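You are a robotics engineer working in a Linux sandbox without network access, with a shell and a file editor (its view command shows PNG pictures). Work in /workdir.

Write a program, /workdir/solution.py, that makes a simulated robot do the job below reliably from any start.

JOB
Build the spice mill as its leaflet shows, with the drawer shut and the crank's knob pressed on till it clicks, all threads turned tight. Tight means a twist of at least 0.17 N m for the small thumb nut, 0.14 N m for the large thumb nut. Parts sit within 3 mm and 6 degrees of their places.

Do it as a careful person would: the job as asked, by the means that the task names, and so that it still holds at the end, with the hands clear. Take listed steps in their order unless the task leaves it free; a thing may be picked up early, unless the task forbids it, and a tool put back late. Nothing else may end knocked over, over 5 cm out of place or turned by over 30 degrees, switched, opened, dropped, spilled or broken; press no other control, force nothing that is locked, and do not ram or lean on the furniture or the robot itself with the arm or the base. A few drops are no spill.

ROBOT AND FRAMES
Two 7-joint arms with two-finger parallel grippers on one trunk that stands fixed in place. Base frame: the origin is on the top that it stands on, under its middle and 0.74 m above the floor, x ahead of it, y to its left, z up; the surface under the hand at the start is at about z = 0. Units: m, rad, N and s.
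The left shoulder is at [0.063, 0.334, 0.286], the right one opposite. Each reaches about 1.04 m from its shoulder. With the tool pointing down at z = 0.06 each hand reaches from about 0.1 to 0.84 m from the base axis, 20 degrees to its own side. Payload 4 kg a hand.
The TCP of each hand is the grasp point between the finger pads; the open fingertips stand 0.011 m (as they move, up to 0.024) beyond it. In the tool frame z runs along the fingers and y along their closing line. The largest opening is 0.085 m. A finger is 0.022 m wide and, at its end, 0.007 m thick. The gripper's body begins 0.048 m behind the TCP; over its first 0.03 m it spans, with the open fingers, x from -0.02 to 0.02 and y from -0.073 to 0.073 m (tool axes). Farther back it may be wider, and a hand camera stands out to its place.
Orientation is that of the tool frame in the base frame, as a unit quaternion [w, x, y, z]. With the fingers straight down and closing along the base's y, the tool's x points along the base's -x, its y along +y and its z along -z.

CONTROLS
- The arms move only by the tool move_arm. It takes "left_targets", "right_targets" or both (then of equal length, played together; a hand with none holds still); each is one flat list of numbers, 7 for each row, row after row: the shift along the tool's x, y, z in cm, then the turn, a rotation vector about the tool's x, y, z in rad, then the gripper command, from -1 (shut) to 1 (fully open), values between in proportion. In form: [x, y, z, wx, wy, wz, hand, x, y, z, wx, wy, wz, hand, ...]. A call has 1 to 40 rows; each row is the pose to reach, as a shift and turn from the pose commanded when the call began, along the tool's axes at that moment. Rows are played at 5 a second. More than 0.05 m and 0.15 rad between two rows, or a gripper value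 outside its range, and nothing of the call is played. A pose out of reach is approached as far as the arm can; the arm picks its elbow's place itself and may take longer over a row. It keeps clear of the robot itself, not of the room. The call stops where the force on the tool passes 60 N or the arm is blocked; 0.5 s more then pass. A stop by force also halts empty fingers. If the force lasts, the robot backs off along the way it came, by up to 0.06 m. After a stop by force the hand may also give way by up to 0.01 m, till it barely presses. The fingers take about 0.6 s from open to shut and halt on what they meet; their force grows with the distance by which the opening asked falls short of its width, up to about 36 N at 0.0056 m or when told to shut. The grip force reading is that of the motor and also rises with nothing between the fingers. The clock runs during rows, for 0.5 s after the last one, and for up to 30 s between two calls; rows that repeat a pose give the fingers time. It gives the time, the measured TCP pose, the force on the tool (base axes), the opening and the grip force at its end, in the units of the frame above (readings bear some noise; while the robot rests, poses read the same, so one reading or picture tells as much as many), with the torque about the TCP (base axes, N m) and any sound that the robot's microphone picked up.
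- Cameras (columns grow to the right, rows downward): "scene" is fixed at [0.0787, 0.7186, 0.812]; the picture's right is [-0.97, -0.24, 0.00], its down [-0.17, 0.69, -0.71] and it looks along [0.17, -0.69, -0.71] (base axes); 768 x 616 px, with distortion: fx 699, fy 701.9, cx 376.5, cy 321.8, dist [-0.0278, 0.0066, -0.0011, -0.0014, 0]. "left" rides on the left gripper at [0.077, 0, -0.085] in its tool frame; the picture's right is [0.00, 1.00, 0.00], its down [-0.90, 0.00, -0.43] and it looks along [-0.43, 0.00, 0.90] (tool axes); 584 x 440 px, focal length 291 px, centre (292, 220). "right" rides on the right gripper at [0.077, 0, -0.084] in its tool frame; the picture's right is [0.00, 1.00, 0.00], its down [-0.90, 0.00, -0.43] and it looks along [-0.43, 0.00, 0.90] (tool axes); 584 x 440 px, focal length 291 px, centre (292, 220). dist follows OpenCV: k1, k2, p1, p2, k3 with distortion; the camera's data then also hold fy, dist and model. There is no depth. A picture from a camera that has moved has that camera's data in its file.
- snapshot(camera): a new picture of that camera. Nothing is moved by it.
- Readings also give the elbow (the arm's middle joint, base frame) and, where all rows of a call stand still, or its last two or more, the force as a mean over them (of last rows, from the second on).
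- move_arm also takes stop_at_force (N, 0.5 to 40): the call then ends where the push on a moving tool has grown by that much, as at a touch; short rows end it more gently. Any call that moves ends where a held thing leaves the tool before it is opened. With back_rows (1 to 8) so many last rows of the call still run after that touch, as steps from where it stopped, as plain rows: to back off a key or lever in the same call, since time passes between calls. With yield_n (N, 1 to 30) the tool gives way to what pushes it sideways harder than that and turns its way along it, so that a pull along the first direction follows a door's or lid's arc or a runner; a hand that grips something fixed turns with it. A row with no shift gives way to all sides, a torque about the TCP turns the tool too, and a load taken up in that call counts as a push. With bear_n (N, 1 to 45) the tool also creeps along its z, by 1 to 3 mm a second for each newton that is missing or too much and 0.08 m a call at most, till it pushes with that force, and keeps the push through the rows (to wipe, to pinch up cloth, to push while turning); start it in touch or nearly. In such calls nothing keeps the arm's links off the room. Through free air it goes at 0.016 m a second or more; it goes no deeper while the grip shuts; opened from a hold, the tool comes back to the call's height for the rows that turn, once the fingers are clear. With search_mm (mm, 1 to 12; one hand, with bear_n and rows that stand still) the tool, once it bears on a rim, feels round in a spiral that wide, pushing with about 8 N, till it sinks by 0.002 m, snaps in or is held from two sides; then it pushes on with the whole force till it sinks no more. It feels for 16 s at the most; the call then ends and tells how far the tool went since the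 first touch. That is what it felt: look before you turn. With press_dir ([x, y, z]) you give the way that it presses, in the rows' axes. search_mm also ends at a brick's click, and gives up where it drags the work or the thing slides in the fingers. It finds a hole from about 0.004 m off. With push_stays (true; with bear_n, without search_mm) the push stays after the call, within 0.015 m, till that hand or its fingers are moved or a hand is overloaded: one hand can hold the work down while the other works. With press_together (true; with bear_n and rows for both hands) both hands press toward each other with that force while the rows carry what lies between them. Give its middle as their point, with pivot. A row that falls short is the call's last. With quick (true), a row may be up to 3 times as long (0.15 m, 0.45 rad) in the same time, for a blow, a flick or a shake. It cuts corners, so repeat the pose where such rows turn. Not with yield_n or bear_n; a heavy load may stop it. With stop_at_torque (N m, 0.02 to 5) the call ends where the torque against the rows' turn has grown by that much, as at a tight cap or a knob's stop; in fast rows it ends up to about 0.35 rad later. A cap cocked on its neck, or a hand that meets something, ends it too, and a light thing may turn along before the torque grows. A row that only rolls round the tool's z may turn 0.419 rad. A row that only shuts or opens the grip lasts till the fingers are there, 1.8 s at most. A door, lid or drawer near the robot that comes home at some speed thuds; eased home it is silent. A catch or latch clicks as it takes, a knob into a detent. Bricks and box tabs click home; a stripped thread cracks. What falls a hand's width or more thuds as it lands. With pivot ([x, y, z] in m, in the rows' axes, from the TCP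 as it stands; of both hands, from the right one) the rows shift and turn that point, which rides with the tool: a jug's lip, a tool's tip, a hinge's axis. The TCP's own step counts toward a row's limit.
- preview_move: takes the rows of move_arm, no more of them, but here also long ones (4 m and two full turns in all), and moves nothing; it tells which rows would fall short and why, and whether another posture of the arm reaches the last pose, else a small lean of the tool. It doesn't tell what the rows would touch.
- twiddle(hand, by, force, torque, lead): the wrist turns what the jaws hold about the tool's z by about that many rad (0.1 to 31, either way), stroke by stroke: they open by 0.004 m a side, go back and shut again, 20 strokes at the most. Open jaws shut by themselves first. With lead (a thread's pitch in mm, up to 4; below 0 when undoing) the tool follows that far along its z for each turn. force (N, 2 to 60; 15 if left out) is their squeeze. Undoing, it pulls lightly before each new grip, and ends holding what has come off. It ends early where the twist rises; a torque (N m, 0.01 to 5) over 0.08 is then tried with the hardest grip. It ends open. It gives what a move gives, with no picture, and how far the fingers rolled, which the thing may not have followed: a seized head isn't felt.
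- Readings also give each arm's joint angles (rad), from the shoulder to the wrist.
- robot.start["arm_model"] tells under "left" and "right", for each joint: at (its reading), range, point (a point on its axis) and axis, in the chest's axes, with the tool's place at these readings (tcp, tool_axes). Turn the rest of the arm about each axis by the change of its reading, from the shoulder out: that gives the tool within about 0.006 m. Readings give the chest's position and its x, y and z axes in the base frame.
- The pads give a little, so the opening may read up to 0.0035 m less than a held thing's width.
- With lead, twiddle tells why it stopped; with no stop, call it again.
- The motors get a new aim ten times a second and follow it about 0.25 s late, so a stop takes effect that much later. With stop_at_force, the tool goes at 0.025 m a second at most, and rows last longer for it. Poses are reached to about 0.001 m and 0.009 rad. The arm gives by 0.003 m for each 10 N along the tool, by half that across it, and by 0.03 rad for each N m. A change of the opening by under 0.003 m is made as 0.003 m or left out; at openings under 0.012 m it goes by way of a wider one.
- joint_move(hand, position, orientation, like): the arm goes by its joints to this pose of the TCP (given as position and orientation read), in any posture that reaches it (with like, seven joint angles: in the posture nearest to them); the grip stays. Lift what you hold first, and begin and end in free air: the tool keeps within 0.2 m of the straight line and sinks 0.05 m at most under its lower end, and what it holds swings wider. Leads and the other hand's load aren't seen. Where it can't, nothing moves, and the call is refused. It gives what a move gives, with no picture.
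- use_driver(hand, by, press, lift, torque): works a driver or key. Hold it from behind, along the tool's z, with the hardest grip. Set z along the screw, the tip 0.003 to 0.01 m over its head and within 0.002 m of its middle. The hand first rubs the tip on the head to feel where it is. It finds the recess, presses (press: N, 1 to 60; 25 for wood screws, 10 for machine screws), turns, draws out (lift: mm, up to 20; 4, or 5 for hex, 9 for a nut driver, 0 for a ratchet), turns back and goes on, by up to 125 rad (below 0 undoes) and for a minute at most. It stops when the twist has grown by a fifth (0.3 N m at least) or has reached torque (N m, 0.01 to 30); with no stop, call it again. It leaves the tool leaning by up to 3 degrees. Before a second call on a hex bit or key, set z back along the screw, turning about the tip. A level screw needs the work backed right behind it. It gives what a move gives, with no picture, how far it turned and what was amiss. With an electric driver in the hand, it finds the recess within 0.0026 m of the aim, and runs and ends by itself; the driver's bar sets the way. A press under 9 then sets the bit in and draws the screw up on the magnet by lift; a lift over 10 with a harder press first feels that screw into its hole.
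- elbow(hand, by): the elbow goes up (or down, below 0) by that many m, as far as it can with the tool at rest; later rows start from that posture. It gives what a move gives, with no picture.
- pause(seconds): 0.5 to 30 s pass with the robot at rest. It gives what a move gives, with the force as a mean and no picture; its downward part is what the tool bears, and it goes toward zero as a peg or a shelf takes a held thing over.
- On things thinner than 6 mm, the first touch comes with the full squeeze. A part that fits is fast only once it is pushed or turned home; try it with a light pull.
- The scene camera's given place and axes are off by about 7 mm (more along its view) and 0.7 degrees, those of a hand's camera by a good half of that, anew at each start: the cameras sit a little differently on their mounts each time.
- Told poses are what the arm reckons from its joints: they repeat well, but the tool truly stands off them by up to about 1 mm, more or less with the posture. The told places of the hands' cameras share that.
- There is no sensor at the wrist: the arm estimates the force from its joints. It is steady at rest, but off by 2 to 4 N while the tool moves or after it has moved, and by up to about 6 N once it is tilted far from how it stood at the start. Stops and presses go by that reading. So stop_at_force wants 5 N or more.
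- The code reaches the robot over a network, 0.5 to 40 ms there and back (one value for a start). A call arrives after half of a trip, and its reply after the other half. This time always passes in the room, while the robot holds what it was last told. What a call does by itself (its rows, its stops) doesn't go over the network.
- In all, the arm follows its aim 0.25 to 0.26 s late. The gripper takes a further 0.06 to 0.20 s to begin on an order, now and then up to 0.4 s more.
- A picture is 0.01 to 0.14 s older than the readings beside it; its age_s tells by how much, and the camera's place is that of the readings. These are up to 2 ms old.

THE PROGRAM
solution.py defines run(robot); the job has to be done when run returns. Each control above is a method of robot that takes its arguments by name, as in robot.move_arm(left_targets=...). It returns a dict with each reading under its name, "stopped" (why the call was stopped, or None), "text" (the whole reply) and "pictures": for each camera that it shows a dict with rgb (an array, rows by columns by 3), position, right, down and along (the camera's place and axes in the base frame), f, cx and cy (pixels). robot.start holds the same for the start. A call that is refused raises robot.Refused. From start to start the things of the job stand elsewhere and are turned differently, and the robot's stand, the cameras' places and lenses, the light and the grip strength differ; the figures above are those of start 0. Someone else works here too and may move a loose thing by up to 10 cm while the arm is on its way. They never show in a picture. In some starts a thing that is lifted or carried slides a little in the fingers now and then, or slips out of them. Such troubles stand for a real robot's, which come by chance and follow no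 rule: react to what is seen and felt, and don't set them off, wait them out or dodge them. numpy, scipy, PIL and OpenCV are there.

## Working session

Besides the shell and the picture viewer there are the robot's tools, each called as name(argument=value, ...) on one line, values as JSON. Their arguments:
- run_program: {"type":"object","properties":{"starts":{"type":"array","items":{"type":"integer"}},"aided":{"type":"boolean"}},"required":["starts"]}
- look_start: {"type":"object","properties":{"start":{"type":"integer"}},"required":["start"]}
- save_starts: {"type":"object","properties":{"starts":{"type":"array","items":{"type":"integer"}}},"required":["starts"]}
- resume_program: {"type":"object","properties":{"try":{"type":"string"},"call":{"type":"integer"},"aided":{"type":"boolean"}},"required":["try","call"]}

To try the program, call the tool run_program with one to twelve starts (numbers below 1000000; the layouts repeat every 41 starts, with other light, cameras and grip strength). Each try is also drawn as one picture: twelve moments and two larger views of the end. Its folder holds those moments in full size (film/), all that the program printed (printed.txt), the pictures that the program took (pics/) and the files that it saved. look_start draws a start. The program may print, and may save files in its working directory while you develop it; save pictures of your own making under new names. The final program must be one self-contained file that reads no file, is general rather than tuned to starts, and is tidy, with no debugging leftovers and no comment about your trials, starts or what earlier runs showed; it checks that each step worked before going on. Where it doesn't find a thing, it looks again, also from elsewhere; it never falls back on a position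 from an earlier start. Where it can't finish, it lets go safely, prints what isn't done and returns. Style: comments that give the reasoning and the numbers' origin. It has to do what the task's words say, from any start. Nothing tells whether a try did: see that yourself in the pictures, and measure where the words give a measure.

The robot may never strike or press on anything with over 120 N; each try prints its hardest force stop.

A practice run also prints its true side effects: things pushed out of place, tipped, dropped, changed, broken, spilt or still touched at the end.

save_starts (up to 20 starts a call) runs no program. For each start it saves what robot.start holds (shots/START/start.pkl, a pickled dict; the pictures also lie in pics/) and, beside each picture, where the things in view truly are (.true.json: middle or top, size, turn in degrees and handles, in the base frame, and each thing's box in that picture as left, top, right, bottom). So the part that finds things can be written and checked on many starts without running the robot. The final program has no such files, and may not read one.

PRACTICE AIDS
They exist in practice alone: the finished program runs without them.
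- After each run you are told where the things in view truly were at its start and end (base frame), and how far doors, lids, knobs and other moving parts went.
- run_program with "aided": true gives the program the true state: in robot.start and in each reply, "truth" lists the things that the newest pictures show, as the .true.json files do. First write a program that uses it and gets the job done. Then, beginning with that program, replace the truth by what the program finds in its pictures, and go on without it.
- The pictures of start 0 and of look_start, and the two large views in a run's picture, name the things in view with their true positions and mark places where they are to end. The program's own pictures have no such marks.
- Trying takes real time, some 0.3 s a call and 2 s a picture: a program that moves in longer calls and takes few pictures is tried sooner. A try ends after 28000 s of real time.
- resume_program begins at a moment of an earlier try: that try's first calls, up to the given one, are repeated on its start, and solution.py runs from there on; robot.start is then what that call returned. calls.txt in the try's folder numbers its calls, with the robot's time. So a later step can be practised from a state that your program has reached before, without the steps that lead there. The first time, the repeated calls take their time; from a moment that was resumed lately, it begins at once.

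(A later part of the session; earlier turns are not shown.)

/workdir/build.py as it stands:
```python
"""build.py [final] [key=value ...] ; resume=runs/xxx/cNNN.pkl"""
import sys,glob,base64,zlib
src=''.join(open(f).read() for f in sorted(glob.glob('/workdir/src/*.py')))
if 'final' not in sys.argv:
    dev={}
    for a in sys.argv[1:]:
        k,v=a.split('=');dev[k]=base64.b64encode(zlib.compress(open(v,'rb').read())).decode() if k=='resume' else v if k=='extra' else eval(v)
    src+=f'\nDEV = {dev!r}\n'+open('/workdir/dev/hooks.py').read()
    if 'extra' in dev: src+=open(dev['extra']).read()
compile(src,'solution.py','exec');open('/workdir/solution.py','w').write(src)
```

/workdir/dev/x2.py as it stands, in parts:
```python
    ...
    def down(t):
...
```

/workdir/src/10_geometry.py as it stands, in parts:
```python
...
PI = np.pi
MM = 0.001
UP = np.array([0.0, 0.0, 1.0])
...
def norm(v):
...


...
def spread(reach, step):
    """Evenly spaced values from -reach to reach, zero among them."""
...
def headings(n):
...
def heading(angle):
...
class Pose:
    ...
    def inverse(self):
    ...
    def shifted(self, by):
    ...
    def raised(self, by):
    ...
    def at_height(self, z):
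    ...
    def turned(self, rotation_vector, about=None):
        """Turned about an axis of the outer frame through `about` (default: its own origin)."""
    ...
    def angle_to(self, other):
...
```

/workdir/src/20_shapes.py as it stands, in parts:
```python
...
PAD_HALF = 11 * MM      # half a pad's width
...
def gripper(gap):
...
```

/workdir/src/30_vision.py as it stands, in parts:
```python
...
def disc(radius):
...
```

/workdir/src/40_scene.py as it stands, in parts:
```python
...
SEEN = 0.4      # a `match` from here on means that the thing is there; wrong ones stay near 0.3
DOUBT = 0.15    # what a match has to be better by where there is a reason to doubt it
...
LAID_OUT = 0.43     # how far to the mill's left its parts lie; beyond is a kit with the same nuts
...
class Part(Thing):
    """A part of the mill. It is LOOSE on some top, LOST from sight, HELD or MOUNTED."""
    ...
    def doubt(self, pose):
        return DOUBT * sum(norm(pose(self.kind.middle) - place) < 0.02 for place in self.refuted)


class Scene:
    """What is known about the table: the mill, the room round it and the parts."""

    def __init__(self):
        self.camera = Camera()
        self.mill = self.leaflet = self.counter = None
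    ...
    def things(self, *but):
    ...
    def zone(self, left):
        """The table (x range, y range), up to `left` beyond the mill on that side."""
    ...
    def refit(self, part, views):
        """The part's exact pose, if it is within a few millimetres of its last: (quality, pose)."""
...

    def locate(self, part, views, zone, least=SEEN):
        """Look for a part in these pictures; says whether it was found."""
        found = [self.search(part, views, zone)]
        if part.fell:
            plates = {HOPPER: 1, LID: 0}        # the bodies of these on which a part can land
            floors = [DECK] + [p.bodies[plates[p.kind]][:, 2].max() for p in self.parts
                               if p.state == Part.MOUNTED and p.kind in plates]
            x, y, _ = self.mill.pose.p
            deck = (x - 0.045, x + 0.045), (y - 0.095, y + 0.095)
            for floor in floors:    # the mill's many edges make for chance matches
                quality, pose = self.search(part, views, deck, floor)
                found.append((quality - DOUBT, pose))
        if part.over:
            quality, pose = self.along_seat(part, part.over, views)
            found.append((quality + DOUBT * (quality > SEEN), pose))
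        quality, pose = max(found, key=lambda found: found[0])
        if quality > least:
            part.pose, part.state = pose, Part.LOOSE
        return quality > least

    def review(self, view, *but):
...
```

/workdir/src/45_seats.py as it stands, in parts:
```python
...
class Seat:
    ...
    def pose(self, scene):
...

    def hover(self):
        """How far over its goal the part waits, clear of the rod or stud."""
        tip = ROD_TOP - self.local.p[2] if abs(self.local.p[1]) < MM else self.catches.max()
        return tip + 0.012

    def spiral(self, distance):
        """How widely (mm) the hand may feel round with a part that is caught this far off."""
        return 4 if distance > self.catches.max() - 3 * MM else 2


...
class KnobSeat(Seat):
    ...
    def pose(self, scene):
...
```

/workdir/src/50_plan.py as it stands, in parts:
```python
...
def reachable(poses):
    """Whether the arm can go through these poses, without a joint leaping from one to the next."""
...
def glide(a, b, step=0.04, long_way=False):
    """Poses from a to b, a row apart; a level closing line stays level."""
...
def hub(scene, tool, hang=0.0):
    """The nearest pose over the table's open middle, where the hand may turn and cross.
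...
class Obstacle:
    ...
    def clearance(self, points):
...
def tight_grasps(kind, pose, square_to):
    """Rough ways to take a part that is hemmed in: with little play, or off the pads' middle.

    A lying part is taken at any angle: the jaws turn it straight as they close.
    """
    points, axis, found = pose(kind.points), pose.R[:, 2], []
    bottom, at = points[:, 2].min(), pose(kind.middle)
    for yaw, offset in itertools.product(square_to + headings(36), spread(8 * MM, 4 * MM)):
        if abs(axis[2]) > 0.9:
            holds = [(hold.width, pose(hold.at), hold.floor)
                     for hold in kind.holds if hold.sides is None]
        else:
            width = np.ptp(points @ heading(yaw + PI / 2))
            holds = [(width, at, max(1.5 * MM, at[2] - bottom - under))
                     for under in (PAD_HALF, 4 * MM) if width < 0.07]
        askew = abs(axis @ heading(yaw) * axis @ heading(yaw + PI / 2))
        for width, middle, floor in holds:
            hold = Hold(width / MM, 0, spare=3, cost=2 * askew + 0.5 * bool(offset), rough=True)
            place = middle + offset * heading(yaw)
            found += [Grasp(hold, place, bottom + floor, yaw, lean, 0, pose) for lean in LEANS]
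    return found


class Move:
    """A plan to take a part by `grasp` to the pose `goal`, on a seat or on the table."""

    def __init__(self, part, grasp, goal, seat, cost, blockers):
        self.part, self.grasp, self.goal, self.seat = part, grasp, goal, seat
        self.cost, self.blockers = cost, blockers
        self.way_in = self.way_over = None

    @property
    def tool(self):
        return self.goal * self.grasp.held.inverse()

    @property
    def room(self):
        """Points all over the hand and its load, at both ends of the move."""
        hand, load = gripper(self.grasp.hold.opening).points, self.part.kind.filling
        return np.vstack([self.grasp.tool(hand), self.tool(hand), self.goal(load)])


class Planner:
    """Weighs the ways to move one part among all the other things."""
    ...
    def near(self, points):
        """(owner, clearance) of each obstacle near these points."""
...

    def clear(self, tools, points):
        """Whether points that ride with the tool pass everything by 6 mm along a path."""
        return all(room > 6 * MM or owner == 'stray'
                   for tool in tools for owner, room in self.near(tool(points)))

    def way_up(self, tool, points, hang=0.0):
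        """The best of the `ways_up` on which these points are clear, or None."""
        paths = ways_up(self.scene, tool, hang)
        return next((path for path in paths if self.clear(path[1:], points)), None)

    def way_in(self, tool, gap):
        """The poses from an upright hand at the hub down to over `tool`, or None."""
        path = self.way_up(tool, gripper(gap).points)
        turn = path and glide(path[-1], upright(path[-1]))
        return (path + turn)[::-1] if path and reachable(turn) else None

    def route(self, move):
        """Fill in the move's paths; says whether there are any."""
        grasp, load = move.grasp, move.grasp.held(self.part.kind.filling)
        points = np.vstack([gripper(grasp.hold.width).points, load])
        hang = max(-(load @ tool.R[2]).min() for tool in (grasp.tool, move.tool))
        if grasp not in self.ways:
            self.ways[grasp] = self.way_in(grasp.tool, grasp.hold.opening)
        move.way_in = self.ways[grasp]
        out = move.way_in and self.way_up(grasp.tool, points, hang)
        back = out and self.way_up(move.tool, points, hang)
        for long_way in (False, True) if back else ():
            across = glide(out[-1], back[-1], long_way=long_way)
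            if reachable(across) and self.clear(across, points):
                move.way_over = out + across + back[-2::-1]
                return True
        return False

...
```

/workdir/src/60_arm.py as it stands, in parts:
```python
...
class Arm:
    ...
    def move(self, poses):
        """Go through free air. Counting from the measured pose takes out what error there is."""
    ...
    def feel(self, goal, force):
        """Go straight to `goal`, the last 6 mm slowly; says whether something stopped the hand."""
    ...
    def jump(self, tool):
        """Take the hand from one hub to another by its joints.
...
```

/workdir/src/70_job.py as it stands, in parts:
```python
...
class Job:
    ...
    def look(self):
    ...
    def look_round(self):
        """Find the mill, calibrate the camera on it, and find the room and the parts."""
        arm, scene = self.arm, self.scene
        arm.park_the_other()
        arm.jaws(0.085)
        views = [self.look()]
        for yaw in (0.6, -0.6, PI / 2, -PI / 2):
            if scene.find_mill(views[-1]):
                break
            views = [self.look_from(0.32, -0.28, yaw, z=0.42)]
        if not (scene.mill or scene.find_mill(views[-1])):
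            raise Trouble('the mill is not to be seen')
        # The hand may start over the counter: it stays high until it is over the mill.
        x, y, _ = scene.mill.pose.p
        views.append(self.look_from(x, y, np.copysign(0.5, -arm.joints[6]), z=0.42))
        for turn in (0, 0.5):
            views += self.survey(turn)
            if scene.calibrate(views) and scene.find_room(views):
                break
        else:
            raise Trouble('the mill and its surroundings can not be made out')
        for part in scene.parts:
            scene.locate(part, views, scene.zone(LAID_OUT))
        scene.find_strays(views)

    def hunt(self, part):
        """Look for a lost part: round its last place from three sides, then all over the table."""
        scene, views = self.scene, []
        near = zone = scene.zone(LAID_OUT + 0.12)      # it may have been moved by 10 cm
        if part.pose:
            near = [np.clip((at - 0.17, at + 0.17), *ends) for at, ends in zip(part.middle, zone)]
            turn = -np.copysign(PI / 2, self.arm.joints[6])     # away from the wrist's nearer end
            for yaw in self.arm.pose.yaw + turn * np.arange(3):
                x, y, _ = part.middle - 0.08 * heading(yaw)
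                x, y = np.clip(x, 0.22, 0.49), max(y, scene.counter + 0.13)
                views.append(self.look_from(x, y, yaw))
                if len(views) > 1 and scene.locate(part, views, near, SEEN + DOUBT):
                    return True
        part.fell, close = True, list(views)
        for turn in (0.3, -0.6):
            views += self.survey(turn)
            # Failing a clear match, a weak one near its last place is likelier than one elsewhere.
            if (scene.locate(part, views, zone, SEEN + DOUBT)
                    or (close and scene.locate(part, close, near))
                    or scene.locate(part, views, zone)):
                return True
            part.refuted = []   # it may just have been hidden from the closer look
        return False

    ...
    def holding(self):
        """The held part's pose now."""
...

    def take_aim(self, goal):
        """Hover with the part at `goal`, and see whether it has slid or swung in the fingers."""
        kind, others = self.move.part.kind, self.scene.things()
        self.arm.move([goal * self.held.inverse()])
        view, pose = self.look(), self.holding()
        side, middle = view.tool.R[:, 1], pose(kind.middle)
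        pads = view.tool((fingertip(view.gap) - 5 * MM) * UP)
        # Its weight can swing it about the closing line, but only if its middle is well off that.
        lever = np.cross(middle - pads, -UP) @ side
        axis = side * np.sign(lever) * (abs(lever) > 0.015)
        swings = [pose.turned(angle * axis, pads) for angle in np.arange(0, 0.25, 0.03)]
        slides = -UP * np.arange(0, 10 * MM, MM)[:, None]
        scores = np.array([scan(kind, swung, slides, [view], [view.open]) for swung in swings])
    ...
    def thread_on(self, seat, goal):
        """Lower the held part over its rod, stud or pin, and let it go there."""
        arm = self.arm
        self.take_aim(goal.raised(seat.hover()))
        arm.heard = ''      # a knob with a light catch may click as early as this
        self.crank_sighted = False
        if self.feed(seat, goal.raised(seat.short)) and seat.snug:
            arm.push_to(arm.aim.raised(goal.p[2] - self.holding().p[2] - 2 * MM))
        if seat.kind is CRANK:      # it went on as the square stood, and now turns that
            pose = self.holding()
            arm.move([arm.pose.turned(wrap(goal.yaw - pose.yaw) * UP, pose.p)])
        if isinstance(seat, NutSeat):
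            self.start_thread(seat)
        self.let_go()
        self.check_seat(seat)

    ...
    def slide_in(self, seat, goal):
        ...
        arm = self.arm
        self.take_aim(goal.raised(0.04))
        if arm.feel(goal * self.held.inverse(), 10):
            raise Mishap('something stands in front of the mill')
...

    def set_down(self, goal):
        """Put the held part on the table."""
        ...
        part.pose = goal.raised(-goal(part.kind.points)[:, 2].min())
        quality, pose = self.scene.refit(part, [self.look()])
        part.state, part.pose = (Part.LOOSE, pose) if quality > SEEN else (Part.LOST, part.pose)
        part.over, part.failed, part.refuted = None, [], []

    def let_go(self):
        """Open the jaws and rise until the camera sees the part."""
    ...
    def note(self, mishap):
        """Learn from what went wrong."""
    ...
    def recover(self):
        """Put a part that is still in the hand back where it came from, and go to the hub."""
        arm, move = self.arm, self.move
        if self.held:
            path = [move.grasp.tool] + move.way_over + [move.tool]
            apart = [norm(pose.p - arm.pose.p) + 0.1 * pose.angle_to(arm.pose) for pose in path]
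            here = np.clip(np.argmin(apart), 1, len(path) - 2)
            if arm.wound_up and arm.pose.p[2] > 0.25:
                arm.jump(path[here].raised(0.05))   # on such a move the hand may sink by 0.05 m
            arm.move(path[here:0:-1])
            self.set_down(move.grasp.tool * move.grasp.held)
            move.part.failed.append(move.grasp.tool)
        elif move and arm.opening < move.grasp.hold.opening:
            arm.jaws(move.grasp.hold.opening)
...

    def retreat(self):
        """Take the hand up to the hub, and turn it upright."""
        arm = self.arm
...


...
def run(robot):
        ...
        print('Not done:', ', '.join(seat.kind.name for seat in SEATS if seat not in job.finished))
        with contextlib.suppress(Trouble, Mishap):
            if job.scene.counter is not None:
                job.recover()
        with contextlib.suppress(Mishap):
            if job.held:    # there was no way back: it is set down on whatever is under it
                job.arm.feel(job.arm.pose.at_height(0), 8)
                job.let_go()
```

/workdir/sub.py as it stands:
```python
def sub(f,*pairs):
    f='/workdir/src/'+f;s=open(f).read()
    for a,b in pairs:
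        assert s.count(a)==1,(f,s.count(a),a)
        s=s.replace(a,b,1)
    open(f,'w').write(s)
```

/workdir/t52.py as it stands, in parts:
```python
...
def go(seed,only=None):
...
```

```bash
cd /workdir && sed -n 60,258p src/20_shapes.py
```

```text
        leaves = np.where(rate < 0, 1, crossing).min(1)
        return enters < np.minimum(leaves, 1)


class Shape:
    """Convex bodies, and the rims on them that show as edges although they are no silhouette."""

    def __init__(self, solids, rims=()):
        self.solids, self.rims = solids, list(rims)
        self.points = np.vstack([solid.points for solid in solids])
        self.middle = (self.points.min(0) + self.points.max(0)) / 2
        self.radius = norm(self.points - self.middle).max()
        self.height = self.points[:, 2].max()

    @cached_property
    def filling(self):
        """Its corners, and points some 6 mm apart all through it."""
        ends = zip(self.points.min(0), self.points.max(0))
        axes = [np.linspace(a, b, int((b - a) / 0.006) + 2) for a, b in ends]
        grid = np.array(list(itertools.product(*axes)))
        inside = [solid.outside(grid) < MM for solid in self.solids]
        return np.vstack([self.points, grid[np.any(inside, axis=0)]])


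class Hold:
    """A way to take a standing part, in its frame and in millimetres.

    width: between the jaws. floor: how low the fingertips may go. at: where the jaws' middle is.
    sides: the yaws at which the tool may stand (None: any). spare: the jaws' play on each side.
    cost: how much worse it is than the best. rough: it is only good for putting the part aside.
    """

    def __init__(self, width, floor, at=(0, 0, 0), sides=None, spare=6, cost=0.0, rough=False):
        self.width, self.floor, self.at, self.sides = width * MM, floor * MM, vec(*at) * MM, sides
        self.opening, self.cost, self.rough = min(width + 2 * spare, 85) * MM, cost + rough, rough
        # The least gap that means the part is held: the pads give by up to 3.5 mm.
        self.least = max(0.4 * width, width - (15 if rough else 3.5)) * MM


class Kind(Shape):
    """A kind of part.

    turns: in how many yaws it is the same (0: in all). reversible: it has no upside.
    tilts: the angles at which it can rest, the one in which it is laid out first.
    waist: where along its axis to take it when it lies, and its width there (mm).
    """

    def __init__(self, name, solids, rims, holds, count=1, turns=0, reversible=False,
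                 tilts=(0,), waist=None):
        super().__init__(solids, rims)
        self.name, self.holds, self.count, self.turns = name, holds, count, turns
        self.reversible, self.tilts = reversible, tilts
        self.waist = waist and Hold(waist[1], 1.5, (0, 0, waist[0]), rough=bool(turns))

    def resting(self, tilt):
        """Its pose on a level top, with its middle over the origin."""
        R = rot_y(tilt)
        return Pose(-np.r_[(R @ self.middle)[:2], (self.points @ R[2]).min()], R)


def tube(name, finish, radius, bore, height, floor, count=1):
    return Kind(name, [Solid(lathe((radius, 0), (radius, height)), finish)],
                [circle(bore, height), circle(bore, 0)], [Hold(2 * radius, floor)], count,
                reversible=True, tilts=(0, PI / 2), waist=(0.7 * height, 2 * radius))


def thumb_nut(name, radius, boss, bore, count):
    return Kind(name, [Solid(lathe((radius, 4.2), (radius, 14)), 'brass'),
                       Solid(lathe((boss, 0), (boss, 4.2)), 'brass')],
                [circle(bore, 14), circle(bore, 0)], [Hold(2 * radius, 3.5)], count,
                tilts=(0, PI / 2, PI), waist=(9, 2 * radius))


LOWER_BURR = tube('lower burr', 'steel', 22.5, 4.4, 14, 1.5)
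BUSH = tube('copper bush', 'copper', 9, 4.4, 10, 1.5)
PILLAR = tube('pillar', 'steel', 9, 3.4, 36.5, 17, count=2)
RING = tube('burr ring', 'green', 29, 24, 36, 17)
WASHER = tube('washer', 'red', 11, 3.4, 8, 1.5, count=2)
COLLAR = tube('collar', 'steel', 13, 4.4, 8, 1.5)
SMALL_NUT = thumb_nut('small thumb nut', 11.7, 7.5, 3.3, 2)
LARGE_NUT = thumb_nut('large thumb nut', 16.7, 9.5, 4.3, 1)
# Fallen over, the upper burr rests on its disc and its square, 10 degrees past level.
UPPER_BURR = Kind(
    'upper burr',
    [Solid(lathe((22.5, 0), (22.5, 16)), 'steel'), Solid(lathe((10, 16), (10, 85)), 'steel'),
     Solid(box((-7, 7), (-7, 7), (85, 102)), 'steel')],
    [circle(4.4, 102), square(7, 102)],
    [Hold(14, 86.5, sides=headings(4)), Hold(20, 64, rough=True)],
    turns=4, tilts=(0, np.radians(100)), waist=(55, 20))
# The hopper can swing about the jaws' closing line, so that line has to run along its bridge. Its
# rim has 16 flats: held across two of them, it can't turn either.
HOPPER = Kind(
    'hopper',
    [Solid(lathe((18, 8.3), (40, 39), (40, 45)), 'brass'),
     Solid(plate([(-90, 9), (-22, 27), (22, 27), (90, 9)], 8.3), 'black')],
    [circle(37, 45), circle(3.5, 8.3, x=78), circle(3.5, 8.3, x=-78)],
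    [Hold(80, 28, sides=np.add.outer(headings(2), vec(7, 9) * PI / 16).ravel()),
     Hold(80, 28, rough=True)], turns=2)
LID = Kind(
    'lid',
    [Solid(lathe((42, 5.5), (42, 10)), 'wood'), Solid(lathe((17, 10), (17, 22)), 'wood'),
     Solid(lathe((35, 0), (35, 5.5)), 'wood')],
    [circle(10.8, 22)], [Hold(34, 11.5)])
CRANK = Kind(
    'crank',
    [Solid(plate([(-12.8, 7), (-5, 13.5), (3, 13.5), (89.7, 7.9), (94, 3.8)], 7.7), 'black'),
     Solid(lathe((13.5, 7.7), (13.5, 15.6)), 'black'),
     Solid(lathe((3.7, 7.7), (3.7, 26.5), (2.7, 27.5), x=85), 'steel')],
    [square(7.5, 15.6)], [Hold(27, 1.5, sides=headings(2)), Hold(27, 9.2, cost=0.8)], turns=1)
# The drawer's x runs from its knob to its back, so that in the mill it has the mill's yaw. It is
# held across its width, or by its front above the knob, which lets the tool lean sideways.
DRAWER = Kind(
    'drawer',
    [Solid(box((-24, 46), (-27.5, 27.5), (0, 34)), 'wood'),
     Solid(box((-30, -24), (-27.7, 27.7), (0, 38.5)), 'wood'),
     Solid(lathe((8, -46), (8, -37))[:, [2, 0, 1]] + 21 * MM * UP, 'brass')],
    [rectangle((-24, 42.4), (-23.9, 23.9), 34)],
    [Hold(55.4, 18, (-22, 0, 0), headings(2)),
     Hold(6, 30, (-27, 0, 0), headings(2) + PI / 2, spare=4, cost=0.5),
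     Hold(3.6, 23, (44.2, 0, 0), headings(2) + PI / 2, spare=5, rough=True)]
    + [Hold(3.6, 23, (5, y, 0), headings(2), spare=5, rough=True) for y in (-25.7, 25.7)],
    turns=1)
DRAWER_KNOB = Shape(DRAWER.solids[2:])     # all that shows of it when it is shut
KNOB = Kind(
    'knob', [Solid(lathe((8.9, 0), (12.8, 12.6), (12.6, 28.6), (8.7, 34)), 'walnut')],
    [circle(3.8, 0)], [Hold(25.6, 14)], tilts=(PI / 2, 0, PI), waist=(20.5, 25.6))

# Large and distinct parts come first: they are found first and can't be taken for small ones.
KINDS = [HOPPER, DRAWER, LID, RING, CRANK, UPPER_BURR, LOWER_BURR, LARGE_NUT, KNOB, WASHER,
         SMALL_NUT, BUSH, PILLAR, COLLAR]

# The mill's frame lies on the table under the centre rod; its drawer opens toward -x.
ROD_TOP, DECK = 202.7 * MM, 66 * MM
MILL = Shape(
    [Solid(bevelled_box((-43.8, 43.8), (-93.8, 93.8), (54.3, 66.3)), 'walnut'),
     Solid(bevelled_box((-49.7, 49.7), (-111.7, 111.7), (0, 12.5)), 'walnut'),
     Solid(box((-40, 40), (-90, 90), (12.5, 54.3)), 'walnut'),
     Solid(lathe((4, 66.3), (4, 201.5), (3, 202.7)))]
    + [Solid(lathe((3, 66.3), (3, 128.5), (2, 129.6), y=y)) for y in (-78, 78)])
# An A3 card that leans back by 30 degrees behind the mill; its frame is under its lower edge.
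LEAFLET = Shape([Solid(np.vstack([box((0, 1), (-210, 210), [3]),
                                  box((149, 150), (-210, 210), [261])]), 'paper')])
# The edge of the kitchen counter's top, which runs along the table's right side.
COUNTER_EDGE = Shape([Solid(box((-200, 250), (-1, 0), (130, 170)))])

# The light side faces of the wide open pads, in the tool frame: a mark for the hand camera.
PAD_SIDES = Shape([Solid(box((10.9, 11), ys, (-25.1, 9))) for ys in ((44.3, 49.4), (-49.4, -44.3))])
PAD_HALF = 11 * MM      # half a pad's width


def fingertip(gap):
    """How far the fingertips reach beyond the TCP: they swing on 57 mm links."""
    return 11 * MM + np.sqrt((57.15 * MM) ** 2 - (gap / 2 - 5 * MM) ** 2) - 43.6 * MM


def loft(near, far):
    """Points on a block with two rectangular ends, each (x range, y range, z), 6 mm apart."""
    a, b = (rectangle(*end)[:, None] for end in (near, far))
    rings = a + (b - a) * np.linspace(0, 1, int(norm(b - a).max() / 0.006) + 2)[:, None]
    share = np.linspace(0, 1, int(norm(a - np.roll(a, 1, 0)).max() / 0.006) + 2)[:, None]
    sides = rings[:, :, None] + (np.roll(rings, 1, 0) - rings)[:, :, None] * share
    ends = sides[0, [0, -1], :, None] * share + sides[2, [0, -1], ::-1, None] * (1 - share)
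    return np.vstack([sides.reshape(-1, 3), ends.reshape(-1, 3)])


class Gripper:
    """The hand at one opening, in the tool frame."""

    def __init__(self, gap):
        y, tip = gap / 2 / MM, fingertip(gap) / MM
        pad, wide = (-11, 11), (-19.5, 19.5)
        finger = [loft((pad, (y, y + 7), tip), (pad, (y, y + 7), tip - 38)),
                  loft((pad, (y + 7, y + 12.5), tip - 8), (pad, (y + 7, y + 12.5), tip - 40))]
        links = [loft((wide, (y + 1, y + 13), tip - 38), (wide, (7, 19), -65)),
                 loft(((-16, 16), (y + 10, y + 32), tip - 44), (wide, (30, 64 + y / 4), -62)),
                 loft((wide, (30, 64 + y / 4), -62), (wide, (30, 64 + y / 4), -85))]
        body = [loft(((-15, 15), (-25, 25), -48), ((-15, 15), (-40, 40), -102)),
                loft(((-56, -31), (-16, 16), -83), ((-56, -31), (-16, 16), -125)),    # cable box
                loft(((80, 95), (-15, 15), -83), ((64, 103), (-15, 15), -102)),       # camera
                loft(((64, 103), (-15, 15), -102), ((38, 78), (-15, 15), -127)),      # its stalk
                loft(((36, 86), (-46, 46), -144), ((36, 86), (-46, 46), -168))]       # vision bar
        body += [circle(radius, -102, n=32) for radius in (23, 31)]
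        body += [circle(39, -h, n=32) for h in range(102, 260, 8)]
        body += [circle(55, -h, n=32) for h in range(260, 360, 12)]                   # wrist
        finger, links = ([p * (1, side, 1) for p in pieces for side in (1, -1)]
                         for pieces in (finger, links))
        self.pieces = finger + links
        self.fingers, self.body = np.vstack(finger), np.vstack(links + body)
        self.points = np.vstack([self.fingers, self.body])


@lru_cache(maxsize=None)
def gripper_at(millimetres):
    return Gripper(millimetres * MM)


def gripper(gap):
    return gripper_at(round(gap / MM))
```

```bash
cd /workdir && cp -r src dev/src_c12a && cat > e.py <<'EOF'
from sub import sub
sub('50_plan.py',
('''    A lying part is taken at any angle: the jaws turn it straight as they close.
    """
    points, axis, found = pose(kind.points), pose.R[:, 2], []
    bottom, at = points[:, 2].min(), pose(kind.middle)
    for yaw, offset in itertools.product(square_to + headings(36), spread(8 * MM, 4 * MM)):
        if abs(axis[2]) > 0.9:
            holds = [(hold.width, pose(hold.at), hold.floor)
                     for hold in kind.holds if hold.sides is None]
        else:
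            width = np.ptp(points @ heading(yaw + PI / 2))
            holds = [(width, at, max(1.5 * MM, at[2] - bottom - under))
                     for under in (PAD_HALF, 4 * MM) if width < 0.07]
''','''    A lying part is taken at any angle: the jaws turn it straight as they close. If it is too long
    for them, they take just its top centimetre, which is the rim of the upper burr's disc.
    """
    points, axis, found = pose(kind.points), pose.R[:, 2], []
    bottom, top, at = points[:, 2].min(), points[:, 2].max(), pose(kind.middle)
    crest = points[points[:, 2] > top - 0.012]
    for yaw, offset in itertools.product(square_to + headings(36), spread(8 * MM, 4 * MM)):
        width, crest_width = (np.ptp(p @ heading(yaw + PI / 2)) for p in (points, crest))
        if abs(axis[2]) > 0.9:
            holds = [(hold.width, pose(hold.at), hold.floor)
                     for hold in kind.holds if hold.sides is None]
        elif width < 0.07:
            holds = [(width, at, max(1.5 * MM, at[2] - bottom - under))
                     for under in (PAD_HALF, 4 * MM)]
        else:
            holds = [(crest_width, crest.mean(0), top - 0.012 - bottom)] * (crest_width < 0.025)
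'''),
('''    @property
    def room(self):
''','''    @property
    def hover(self):
        """Where the hand waits over the goal, and from where it goes straight down."""
        return self.tool.raised(self.seat.hover() if self.seat else 0.03)

    @property
    def room(self):
'''),
('''    def clear(self, tools, points):
        """Whether points that ride with the tool pass everything by 6 mm along a path."""
        return all(room > 6 * MM or owner == 'stray'
                   for tool in tools for owner, room in self.near(tool(points)))
''','''    def clear(self, path, points):
        """Whether points that ride with the tool pass everything by 6 mm, once it has set off."""
        tools = (tool for a, b in zip(path, path[1:]) for tool in glide(a, b, 0.015))
        return all(room > 6 * MM or owner == 'stray'
                   for tool in tools for owner, room in self.near(tool(points)))
'''),
('self.clear(path[1:], points)','self.clear(path, points)'),
('''        out = move.way_in and self.way_up(grasp.tool, points, hang)
        back = out and self.way_up(move.tool, points, hang)
        for long_way in (False, True) if back else ():
            across = glide(out[-1], back[-1], long_way=long_way)
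            if reachable(across) and self.clear(across, points):
''','''        if not (move.way_in and reachable(glide(move.tool, move.hover))):
            return False
        out = self.way_up(grasp.tool.raised(0.02), points, hang)
        back = out and self.way_up(move.hover, points, hang)
        for long_way in (False, True) if back else ():
            across = glide(out[-1], back[-1], long_way=long_way)
            if reachable(across) and self.clear(out[-1:] + across, points):
'''),
('''        path = self.way_up(tool, gripper(gap).points)
''','''        path = self.way_up(tool.raised(0.02), gripper(gap).points)
'''),
)
sub('45_seats.py',
('''    def spiral(self, distance):
        return 3
''','''    def hover(self):
        return 0.04

    def spiral(self, distance):
        return 3
'''))
sub('70_job.py',
('''    def take_aim(self, goal):
        """Hover with the part at `goal`, and see whether it has slid or swung in the fingers."""
        kind, others = self.move.part.kind, self.scene.things()
        self.arm.move([goal * self.held.inverse()])
''','''    def take_aim(self, seat, goal):
        """Hover with the part over `goal`, and see whether it has slid or swung in the fingers."""
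        kind, others = seat.kind, self.scene.things()
        self.arm.move([goal.raised(seat.hover()) * self.held.inverse()])
'''),
('self.take_aim(goal.raised(seat.hover()))','self.take_aim(seat, goal)'),
('self.take_aim(goal.raised(0.04))','self.take_aim(seat, goal)'),
)
EOF
python e.py; grep -n "reachable(glide(tool, risen)" -B8 -A3 src/50_plan.py; ./LL 032_start49 'MISHAP Slip' 'no way' 200 | grep -v "^  [0-9]" | head -30
```

```text
68-
69-    Each begins at the top of its rise. A step aside there leads round a column.
70-    """
71-    top = hub(scene, tool, hang)
72-    for aside, height in itertools.product((0, -0.05, 0.05), (0.2, 0.14, 0.09, 0.05, 0.02, 0)):
73-        risen = tool.at_height(min(tool.p[2] + height, top.p[2]))
74-        via = risen.shifted((0, aside, 0))
75-        path = [risen] + bool(aside) * glide(risen, via) + glide(via, top)
76:        if reachable(glide(tool, risen) + path):
77-            yield path
78-
79-
MISHAP Slip: stopped in row 3 (right hand): the held thing left the tool; the commanded pose is now the measured one
HUNT upper burr [526.8,-206.1,119.0] yaw 0.270 up [-0.002,-0.002,1.0]
search upper burr floor 0.000 q 0.52 [564.4,-173.1,24.9] yaw 1.418 up [0.15,0.973,-0.174] (7.5s)
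search upper burr floor 0.066 q 0.15 [376.5,0.1,90.9] yaw -1.595 up [-0.023,-0.985,-0.174] (3.3s)
search upper burr floor 0.000 q 0.47 [565.1,-173.3,24.9] yaw 1.400 up [0.167,0.971,-0.174] (12.2s)
search upper burr floor 0.066 q 0.16 [389.2,-10.9,90.9] yaw 1.054 up [0.487,0.856,-0.174] (6.1s)
search upper burr floor 0.000 q 0.33 [671.0,135.1,24.9] yaw -2.683 up [-0.883,-0.436,-0.174] (33.8s)
search upper burr floor 0.066 q 0.14 [450.1,-8.1,90.9] yaw -1.606 up [-0.035,-0.984,-0.174] (19.7s)
search upper burr floor 0.000 q 0.47 [565.1,-173.3,24.9] yaw 1.400 up [0.167,0.971,-0.174] (12.2s)
search upper burr floor 0.066 q 0.16 [389.2,-10.9,90.9] yaw 1.054 up [0.487,0.856,-0.174] (6.2s)
MISHAP Mishap: there is no way to take the upper burr
```

```bash
cd /workdir && cat > e.py <<'EOF'
from sub import sub
sub('70_job.py',
('''        """Put a part that is still in the hand back where it came from, and go to the hub."""
        arm, move = self.arm, self.move
        if self.held:
            path = [move.grasp.tool] + move.way_over + [move.tool]
            apart = [norm(pose.p - arm.pose.p) + 0.1 * pose.angle_to(arm.pose) for pose in path]
            here = np.clip(np.argmin(apart), 1, len(path) - 2)
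            if arm.wound_up and arm.pose.p[2] > 0.25:
                arm.jump(path[here].raised(0.05))   # on such a move the hand may sink by 0.05 m
            arm.move(path[here:0:-1])
            self.set_down(move.grasp.tool * move.grasp.held)
            move.part.failed.append(move.grasp.tool)
        elif move''','''        """Empty the hand, open the jaws and go to the hub."""
        arm, move = self.arm, self.move
        if self.held:
            self.put_back(move)
        elif move'''),
('''    def retreat(self):
''','''    def put_back(self, move):
        """Take the held part back to where it came from, or else set it on what is under it."""
        arm, path = self.arm, [move.grasp.tool] + move.way_over + [move.tool]
        self.holding()      # a knock may have struck it out of the jaws
        apart = [norm(pose.p - arm.pose.p) + 0.1 * pose.angle_to(arm.pose) for pose in path]
        here = np.clip(np.argmin(apart), 1, len(path) - 2)
        try:
            if arm.wound_up and arm.pose.p[2] > 0.25:
                arm.jump(path[here].raised(0.05))   # on such a move the hand may sink by 0.05 m
            arm.move(path[here:0:-1])
            self.set_down(move.grasp.tool * move.grasp.held)
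        except Mishap:
            if not self.held:
                raise
            self.holding()
            with contextlib.suppress(Mishap):
                arm.feel(arm.pose.at_height(0), 8)
            move.part.fell = True
            self.let_go()
        move.part.failed.append(move.grasp.tool)

    def give_up(self):
        """Let go and get clear, as far as that can be done."""
        for _ in range(3 * (self.scene.counter is not None)):   # before that, the hand is high up
            try:
                return self.recover()
            except Mishap as mishap:
                self.note(mishap)

    def retreat(self):
'''),
('''        with contextlib.suppress(Trouble, Mishap):
            if job.scene.counter is not None:
                job.recover()
        with contextlib.suppress(Mishap):
            if job.held:    # there was no way back: it is set down on whatever is under it
                job.arm.feel(job.arm.pose.at_height(0), 8)
                job.let_go()
''','''        job.give_up()
'''))
EOF
python e.py; python lint.py; grep -n "^def best_fits" -A32 src/30_vision.py; grep -n "^def spots" -A36 src/30_vision.py
```

```text
unused []
unused local way {'scene'}
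unused local allows {'tool'}
unused local spiral {'distance'}
unused local spiral {'distance'}
long [] lines 2285 triple blank 0
329:def best_fits(shape, starts, shifts, views, masks, screens, most=5, reaches=(5, 3, 2, 1.5),
330-              allowed=lambda pose: True):
331-    """Scan round each group of poses, fit the best few closely: (quality, pose), best first."""
332-    leads = []
333-    for group in starts:
334-        scores = np.array([scan(shape, pose, shifts, views, masks) for pose in group])
335-        for _ in range(min(2, len(group))):     # a part may pass for itself turned end for end
336-            i, j = np.unravel_index(scores.argmax(), scores.shape)
337-            leads.append((scores[i, j], group[i].shifted(shifts[j])))
338-            scores[[group[i].angle_to(pose) < 1.2 for pose in group]] = -1
339-    fits = []
340-    for score, pose in sorted(leads, key=lambda lead: -lead[0])[:6 * most]:
341-        known = any(norm(pose.p - old.p) < 5 * MM and pose.angle_to(old) < 0.3 for _, old in fits)
342-        if len(fits) < most and score > 0.04 and not known:
343-            pose = fit(shape, pose, views, screens, reaches=reaches)
344-            if allowed(pose):
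345-                quality, shown = match(shape, pose, views, screens)
346-                fits.append((quality * min(1, shown / 0.6), pose))
347-    return sorted(fits, key=lambda found: -found[0])
308:def spots(finish, height, size, zone, views, masks, most):
309-    """Places in `zone` (x range, y range) that show a patch of this finish, at this height."""
310-    step = 4 * MM
311-    cells = lattice(zone, step, height)
312-    total, shown = np.zeros(cells.shape[:2]), np.zeros(cells.shape[:2])
313-    for view, mask in zip(views, masks):
314-        pixels = view.project(cells)
315-        if finish not in HUES:      # the blurred, shaded seam round any known thing is grey too
316-            mask = cv2.erode(mask, disc(5))
317-        total += look_up(view.colours[finish] * (1 - view.colours['table']) * mask, pixels)
318-        shown += look_up(mask, pixels)
319-    # What stands out from its surroundings counts: a wide area of the same colour is no part.
320-    near, far = (cv2.GaussianBlur(total / (shown + 0.2), (0, 0), width / step)
321-                 for width in (0.6 * size, size + 12 * MM))
322-    evidence, found = near - far, []
323-    while len(found) < most and evidence.max() > 0.05:
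324-        found.append(cells[np.unravel_index(evidence.argmax(), evidence.shape)])
325-        evidence[np.abs(cells - found[-1]).max(-1) < SPOT] = 0
326-    return [spot * (1, 1, 0) for spot in found]
327-
328-
329-def best_fits(shape, starts, shifts, views, masks, screens, most=5, reaches=(5, 3, 2, 1.5),
330-              allowed=lambda pose: True):
331-    """Scan round each group of poses, fit the best few closely: (quality, pose), best first."""
332-    leads = []
333-    for group in starts:
334-        scores = np.array([scan(shape, pose, shifts, views, masks) for pose in group])
335-        for _ in range(min(2, len(group))):     # a part may pass for itself turned end for end
336-            i, j = np.unravel_index(scores.argmax(), scores.shape)
337-            leads.append((scores[i, j], group[i].shifted(shifts[j])))
338-            scores[[group[i].angle_to(pose) < 1.2 for pose in group]] = -1
339-    fits = []
340-    for score, pose in sorted(leads, key=lambda lead: -lead[0])[:6 * most]:
341-        known = any(norm(pose.p - old.p) < 5 * MM and pose.angle_to(old) < 0.3 for _, old in fits)
342-        if len(fits) < most and score > 0.04 and not known:
343-            pose = fit(shape, pose, views, screens, reaches=reaches)
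344-            if allowed(pose):
```

```bash
cd /workdir && cat > e.py <<'EOF'
from sub import sub
sub('40_scene.py',
('''        return DOUBT * sum(norm(pose(self.kind.middle) - place) < 0.02 for place in self.refuted)
''','''        return DOUBT * sum(norm(pose(self.kind.middle) - place) < 0.02 for place in self.refuted)

    def sighted(self, quality, pose, least=SEEN):
        """Take it to be at `pose` if the match there is good enough; says whether it is."""
        if quality > least:
            self.pose, self.state = pose, Part.LOOSE
        return quality > least
'''),
('''    def locate(self, part, views, zone, least=SEEN):
        """Look for a part in these pictures; says whether it was found."""
''','''    def locate(self, part, views, zone):
        """The best place for a part on the table, on the mill or on a seat: (quality, pose)."""
'''),
('''        quality, pose = max(found, key=lambda found: found[0])
        if quality > least:
            part.pose, part.state = pose, Part.LOOSE
        return quality > least
''','''        return max(found, key=lambda found: found[0])
'''))
sub('70_job.py',
('scene.locate(part, views, scene.zone(LAID_OUT))','part.sighted(*scene.locate(part, views, scene.zone(LAID_OUT)))'),
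('scene.locate(part, views, near, SEEN + DOUBT)','part.sighted(*scene.locate(part, views, near), SEEN + DOUBT)'),
('''            # Failing a clear match, a weak one near its last place is likelier than one elsewhere.
            if (scene.locate(part, views, zone, SEEN + DOUBT)
                    or (close and scene.locate(part, close, near))
                    or scene.locate(part, views, zone)):
''','''            anywhere = scene.locate(part, views, zone)
            # Failing a clear match, a weak one near its last place is likelier than one elsewhere.
            if (part.sighted(*anywhere, SEEN + DOUBT)
                    or (close and part.sighted(*scene.locate(part, close, near)))
                    or part.sighted(*anywhere)):
'''),
('''        quality, pose = self.scene.refit(part, [self.look()])
        part.state, part.pose = (Part.LOOSE, pose) if quality > SEEN else (Part.LOST, part.pose)
''','''        part.sighted(*self.scene.refit(part, [self.look()]))
'''))
EOF
python e.py; python lint.py | tail -1
cat > t61.py <<'EOF'
# closed-loop dry planner with parts that rolled against something: t61.py seed n [kind]
exec(open('t52.py').read().split("if __name__")[0])
_case=case
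def case(seed,only=None):
    f,S,seat,p=_case(seed,only);rng=np.random.default_rng(seed+7);P=Planner(S,p);kind=p.kind
    obs=[o for o in P.obstacles if o.owner!='stray']
    for attempt in range(20):
        pose=p.pose.turned(rng.uniform(0,7)*UP*(attempt>0),p.middle)
        if not all(o.clearance(pose(kind.filling))>0.0005 for o in obs): continue
        d=heading(pose.yaw+PI/2*rng.choice([-1,1]))
        for n in range(300):
            nxt=pose.shifted(d*.001)
            hit=[o for o in obs if o.clearance(nxt(kind.filling))<0.0003]
            if hit: break
            pose=nxt
        if hit and pose.p[0]>.03 and (hit[0].owner not in P.loose or rng.random()<.3):
            if rng.random()<.6:     # settle flat against it
                for n in range(60):
                    for dy in (0.03,-0.03,0.06,-0.06):
                        nxt=pose.turned(dy*UP,pose(kind.middle)).shifted(d*.0003)
                        if all(o.clearance(nxt(kind.filling))>0.0003 for o in obs): pose=nxt;break
            p.pose=pose;o=hit[0].owner;p.against='room' if o is None else 'mill' if o is S.mill else 'leaflet' if o is S.leaflet else o.kind.name
            return f[:-9]+' '+p.against+f[-9:],S,seat,p
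    return f,S,seat,p
if __name__=='__main__':
    a,n=int(sys.argv[1]),int(sys.argv[2])
    print(sum(go(s,*sys.argv[3:]) for s in range(a,a+n)),'bad of',n)
EOF
export OMP_NUM_THREADS=1 OPENBLAS_NUM_THREADS=1
(timeout 570 python t22.py $(seq 0 39) > o1.txt 2>&1 &) ; python t52.py 2392 1 ; timeout 500 python t61.py 0 100; cat o1.txt
```

```text
long [] lines 2288 triple blank 0
1 030_start20 room pillar [ 0.15 -0.48] up 0: !!there is no way to take the pillar 2s
3 030_start28 drawer washer [ 0.33 -0.31] up 0: !!there is no way to take the washer 7s
12 030_start24 mill pillar [ 0.34 -0.14] up 0: !!there is no way to take the pillar 6s
16 030_start21 room small thumb nut [0.67 0.35] up -1: >-1 >0 >0 >1 seat 0.3 6s
17 030_start29 leaflet pillar [ 0.65 -0.35] up 0: !!there is no way to take the pillar 4s
22 030_start27 drawer small thumb nut [ 0.33 -0.29] up 0: !!there is no way to take the small thumb nut 8s
25 030_start20 room large thumb nut [ 0.21 -0.48] up 0: !!there is no way to take the large thumb nut 2s
49 029_start10 mill large thumb nut [ 0.34 -0.36] up 0: !!there is no way to take the large thumb nut 12sTraceback (most recent call last):
  File "/workdir/t52.py", line 39, in <module>
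    print(sum(go(s,*sys.argv[3:]) for s in range(a,a+n)),'bad of',n)
          ~~~^^^^^^^^^^^^^^^^^^^^^^^^^^^^^^^^^^^^^^^^^^^
  File "/workdir/t52.py", line 39, in <genexpr>
    print(sum(go(s,*sys.argv[3:]) for s in range(a,a+n)),'bad of',n)
              ~~^^^^^^^^^^^^^^^^^
  File "/workdir/t52.py", line 28, in go
    try: m=J.next_move(seat)
           ~~~~~~~~~~~^^^^^^
  File "/workdir/src/70_job.py", line 141, in next_move
    return self.way_out((), [], parts, seat)
           ~~~~~~~~~~~~^^^^^^^^^^^^^^^^^^^^^
  File "/workdir/src/70_job.py", line 154, in way_out
    move = Planner(scene, part).to_table(shun, **purpose)
  File "/workdir/src/50_plan.py", line 356, in to_table
    choice = sorted(tight_grasps(kind, pose, self.scene.mill.pose.yaw),
                    ~~~~~~~~~~~~^^^^^^^^^^^^^^^^^^^^^^^^^^^^^^^^^^^^^^
  File "/workdir/src/50_plan.py", line 165, in tight_grasps
    holds = [(crest_width, crest.mean(0), top - 0.012 - bottom)] * (crest_width < 0.025)
            ~~~~~~~~~~~~~~~~~~~~~~~~~~~~~~~~~~~~~~~~~~~~~~~~~~~~~^~~~~~~~~~~~~~~~~~~~~~~
TypeError: can't multiply sequence by non-int of type 'numpy.bool'
Traceback (most recent call last):
  File "/workdir/t61.py", line 27, in <module>
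    print(sum(go(s,*sys.argv[3:]) for s in range(a,a+n)),'bad of',n)
          ~~~^^^^^^^^^^^^^^^^^^^^^^^^^^^^^^^^^^^^^^^^^^^
  File "/workdir/t61.py", line 27, in <genexpr>
    print(sum(go(s,*sys.argv[3:]) for s in range(a,a+n)),'bad of',n)
              ~~^^^^^^^^^^^^^^^^^
  File "<string>", line 28, in go
  File "/workdir/src/70_job.py", line 141, in next_move
    return self.way_out((), [], parts, seat)
           ~~~~~~~~~~~~^^^^^^^^^^^^^^^^^^^^^
  File "/workdir/src/70_job.py", line 154, in way_out
    move = Planner(scene, part).to_table(shun, **purpose)
  File "/workdir/src/50_plan.py", line 356, in to_table
    choice = sorted(tight_grasps(kind, pose, self.scene.mill.pose.yaw),
                    ~~~~~~~~~~~~^^^^^^^^^^^^^^^^^^^^^^^^^^^^^^^^^^^^^^
  File "/workdir/src/50_plan.py", line 165, in tight_grasps
    holds = [(crest_width, crest.mean(0), top - 0.012 - bottom)] * (crest_width < 0.025)
            ~~~~~~~~~~~~~~~~~~~~~~~~~~~~~~~~~~~~~~~~~~~~~~~~~~~~~^~~~~~~~~~~~~~~~~~~~~~~
TypeError: can't multiply sequence by non-int of type 'numpy.bool'
```

```bash
cd /workdir && cat > e.py <<'EOF'
from sub import sub
sub('50_plan.py',
('''        else:
            holds = [(crest_width, crest.mean(0), top - 0.012 - bottom)] * (crest_width < 0.025)
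''','''        elif crest_width < 0.025:
            holds = [(crest_width, crest.mean(0), top - 0.012 - bottom)]
        else:
            continue
'''))
EOF
python e.py; export OMP_NUM_THREADS=1 OPENBLAS_NUM_THREADS=1; python t52.py 2392 1; cat t47.py; cat o1.txt
```

```text
0 bad of 1
import glob,re,pickle,numpy as np,sys
NM={'drawer':'mill drawer','burr ring':'green burr ring','washer':'red fibre washer','lid':'hopper lid','collar':'steel collar','knob':'crank knob'}
nm=0;ns=0
for d in sorted(sum([glob.glob(f'runs/{r}_start*') for r in sys.argv[1:]],[])):
    try: L=open(d+'/log.txt').read().split('\n')
    except: continue
    nm+=sum(l.startswith('MOVE') for l in L)
    for i,l in enumerate(L):
        if l.startswith('MISHAP Slip'):
            ns+=1
            mv=next(x for x in L[i::-1] if x.startswith('MOVE'));name=re.match(r'MOVE (.*?) (seat|ASIDE)',mv)[1]
            fr=np.array(eval(re.search(r'from (\[.*?\])',mv)[1]));to=np.array(eval(re.search(r'to (\[.*?\])',mv)[1]))
            at=np.array(eval(re.search(r'(\[[-\d., ]*\]) yaw',L[i-1])[1]));row=re.search(r'row (\d+)',l);n=re.search(r' n(\d+)',L[i-1])
            pic=next((int(x.split()[0]) for x in L[i:] if x.endswith('PIC')),None);res=''
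            prev=next((int(x.split()[0]) for x in L[i::-1] if x.endswith('PIC')),None)
            def tr(k):
                t=pickle.load(open(f'{d}/p{k:03d}.pkl','rb'))['truth'] or []
                t=t if isinstance(t,list) else t['things']
                return [x for x in t if x['name']==NM.get(name,name)]
            if pic:
                c=tr(pic)
                res=' '.join(f"{np.round(np.array(x['centre'])*1e3).astype(int).tolist()} d={np.linalg.norm(np.array(x['centre'][:2])*1e3-at[:2]):.0f}" for x in c)
            print(d[5:],name,'row',row and row[1],'/',n and n[1],'z',int(at[2]),'from pick',int(np.linalg.norm((at-fr)[:2])),'to goal',int(np.linalg.norm((at-to)[:2])),'thud' in L[i-1],'->',res)
print(ns,'slips in',nm,'moves')
```

```bash
cd /workdir && python t47.py 02? 03? | cut -c1-170; cat o1.txt
```

```text
022_start16 pillar row 5 / 19 z 207 from pick 0 to goal 292 False -> 
022_start17 small thumb nut row 5 / 17 z 218 from pick 0 to goal 288 True -> 
022_start7 burr ring row 1 / 18 z 68 from pick 1 to goal 366 False -> 
022_start7 hopper row 3 / 15 z 246 from pick 269 to goal 9 False -> 
022_start7 small thumb nut row 13 / 15 z 289 from pick 186 to goal 16 True -> 
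027_start19 knob row 2 / 2 z 58 from pick 9 to goal 68 False -> 
029_start10 pillar row 1 / 15 z 79 from pick 1 to goal 273 False -> [265, -630, 18] d=87 [245, -713, 18] d=2
029_start10 collar row 2 / 2 z 45 from pick 0 to goal 433 False -> [86, -709, 4] d=2
029_start13 drawer row 1 / 16 z 80 from pick 1 to goal 248 False -> [62, 150, 19] d=27
029_start13 knob row 5 / 16 z 206 from pick 0 to goal 244 False -> 
029_start19 lower burr row 9 / 12 z 289 from pick 59 to goal 46 True -> [488, -109, 7] d=44
029_start19 burr ring row 6 / 15 z 258 from pick 7 to goal 231 True -> [415, -317, 18] d=52
029_start19 burr ring row 4 / 15 z 177 from pick 0 to goal 211 False -> [414, -313, 18] d=4
029_start8 copper bush row 2 / 2 z 47 from pick 0 to goal 261 False -> [170, -245, 5] d=12
029_start8 small thumb nut row 1 / 16 z 74 from pick 1 to goal 277 False -> [382, 249, 7] d=7 [395, -185, 125] d=432
029_start8 collar row 13 / 16 z 289 from pick 255 to goal 56 True -> [428, -478, 8] d=315
030_start25 burr ring row 5 / 14 z 230 from pick 0 to goal 222 True -> [229, -246, 18] d=25
030_start25 small thumb nut row 1 / 19 z 57 from pick 1 to goal 410 False -> [116, 31, 7] d=239 [279, 207, 7] d=3
030_start25 small thumb nut row 6 / 12 z 251 from pick 0 to goal 68 True -> 
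030_start26 large thumb nut row 5 / 26 z 191 from pick 1 to goal 101 True -> [501, -316, 7] d=37
030_start30 drawer row 4 / 15 z 164 from pick 0 to goal 172 False -> [216, 60, 19] d=12
030_start30 pillar row 4 / 14 z 179 from pick 0 to goal 180 False -> [395, -186, 84] d=128 [301, -171, 9] d=34
030_start30 hopper row 8 / 11 z 293 from pick 55 to goal 62 True -> [494, -23, 23] d=71
030_start30 small thumb nut row 2 / 2 z 49 from pick 0 to goal 273 False -> [189, -141, 7] d=4 [395, -185, 125] d=209
030_start30 collar row 8 / 13 z 290 from pick 22 to goal 103 True -> [287, -34, 4] d=28
030_start31 hopper row 8 / 15 z 278 from pick 55 to goal 211 True -> [391, 205, 23] d=55
030_start31 small thumb nut row 8 / 19 z 284 from pick 91 to goal 333 True -> [265, 224, 7] d=35 [88, 61, 7] d=229
030_start31 small thumb nut row 4 / 11 z 180 from pick 0 to goal 2 False -> 
031_start16 drawer row 8 / 8 z 81 from pick 194 to goal 22 False -> [298, -216, 24] d=20
031_start16 lower burr row 4 / 16 z 180 from pick 0 to goal 261 False -> [494, -447, 7] d=4
031_start16 burr ring row 4 / 25 z 193 from pick 1 to goal 215 False -> 
031_start22 washer row 4 / 4 z 56 from pick 193 to goal 0 False -> [345, -135, 115] d=342 [228, 290, 4] d=106
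031_start31 burr ring row 6 / 6 z 67 from pick 374 to goal 0 True -> 
031_start35 copper bush row 1 / 28 z 64 from pick 1 to goal 466 False -> [258, -562, 9] d=7
031_start35 pillar row 1 / 24 z 63 from pick 0 to goal 526 False -> [257, -479, 18] d=12 [395, -385, 84] d=165
031_start35 washer row 6 / 25 z 234 from pick 16 to goal 343 True -> 
031_start35 collar row 6 / 28 z 225 from pick 1 to goal 396 True -> 
031_start36 lower burr row 4 / 23 z 170 from pick 0 to goal 451 False -> [314, -772, 23] d=17
031_start36 washer row 3 / 9 z 43 from pick 125 to goal 0 False -> [114, -2019, -729] d=1872 [241, -256, 4] d=282
031_start37 washer row 8 / 22 z 289 from pick 34 to goal 121 True -> [345, -135, 115] d=291 [489, -56, 4] d=264
031_start37 small thumb nut row 4 / 30 z 182 from pick 13 to goal 135 False -> [195, 27, 7] d=65 [295, 67, 7] d=59
031_start38 lower burr row 10 / 23 z 290 from pick 58 to goal 252 True -> [309, -465, 7] d=28
031_start38 upper burr row 5 / 6 z 79 from pick 340 to goal 0 False -> [516, -586, 16] d=182
031_start38 hopper row 4 / 16 z 172 from pick 0 to goal 249 False -> [383, -256, 23] d=2
031_start38 washer row 4 / 29 z 154 from pick 0 to goal 109 False -> [211, -165, 4] d=223 [347, -108, 4] d=93
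031_start38 collar row 12 / 16 z 290 from pick 161 to goal 106 True -> [327, -581, 4] d=30
031_start38 knob row 1 / 30 z 72 from pick 0 to goal 26 False -> 
031_start7 hopper row 16 / 27 z 294 from pick 95 to goal 165 True -> [455, -151, 23] d=25
032_start49 upper burr row 3 / 13 z 230 from pick 0 to goal 164 False -> [570, -124, 16] d=92
032_start51 small thumb nut row 12 / 14 z 290 from pick 159 to goal 40 True -> [395, -485, 125] d=192 [454, -179, 7] d=137
50 slips in 1256 moves
```

```bash
cd /workdir && sleep 200; cat o1.txt; pgrep -af t22
```

```text
39 [ 0.34 -0.06] >drawer >upper bur >burr ring >large thu >knob | 13s max 2
```

```bash
cd /workdir && export OMP_NUM_THREADS=1 OPENBLAS_NUM_THREADS=1; time python t22.py 12; python build.py; python lint.py | tail -1; (timeout 3000 python t61.py 50 250 > o2.txt 2>&1 &)
```

```text
12 [ 0.35 -0.05] >burr ring >pillar drawer(c0.5 l0.00 y-0.0 h55) lower b(c1.6 l-0.65 y1.7) copper (c1.8 l-0.65 y-2.0) upper b(c0.1 l0.00 y-0.0) pillar(c0.0 l0.00 y-2.5) pillar(c0.7 l-0.45 y-2.4) burr ri(c0.8 l0.65 y2.0) hopper(c0.7 l0.65 y2.9) washer(c0.6 l0.25 y-1.5) washer(c1.2 l-0.25 y-1.6) small t(c0.4 l0.00 y-0.1) small t(c1.0 l0.00 y-0.0) lid(c0.0 l0.00 y0.0) crank(c1.3 l-0.45 y-1.6) collar(c0.5 l0.25 y-1.1) >large thu large t(c0.0 l0.00 y-0.0) >knob knob(c1.4 l-0.65 y-1.1) | 14s max 5
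long [] lines 2290 triple blank 0
real	0m14.164s
user	0m14.025s
sys	0m0.067s
```

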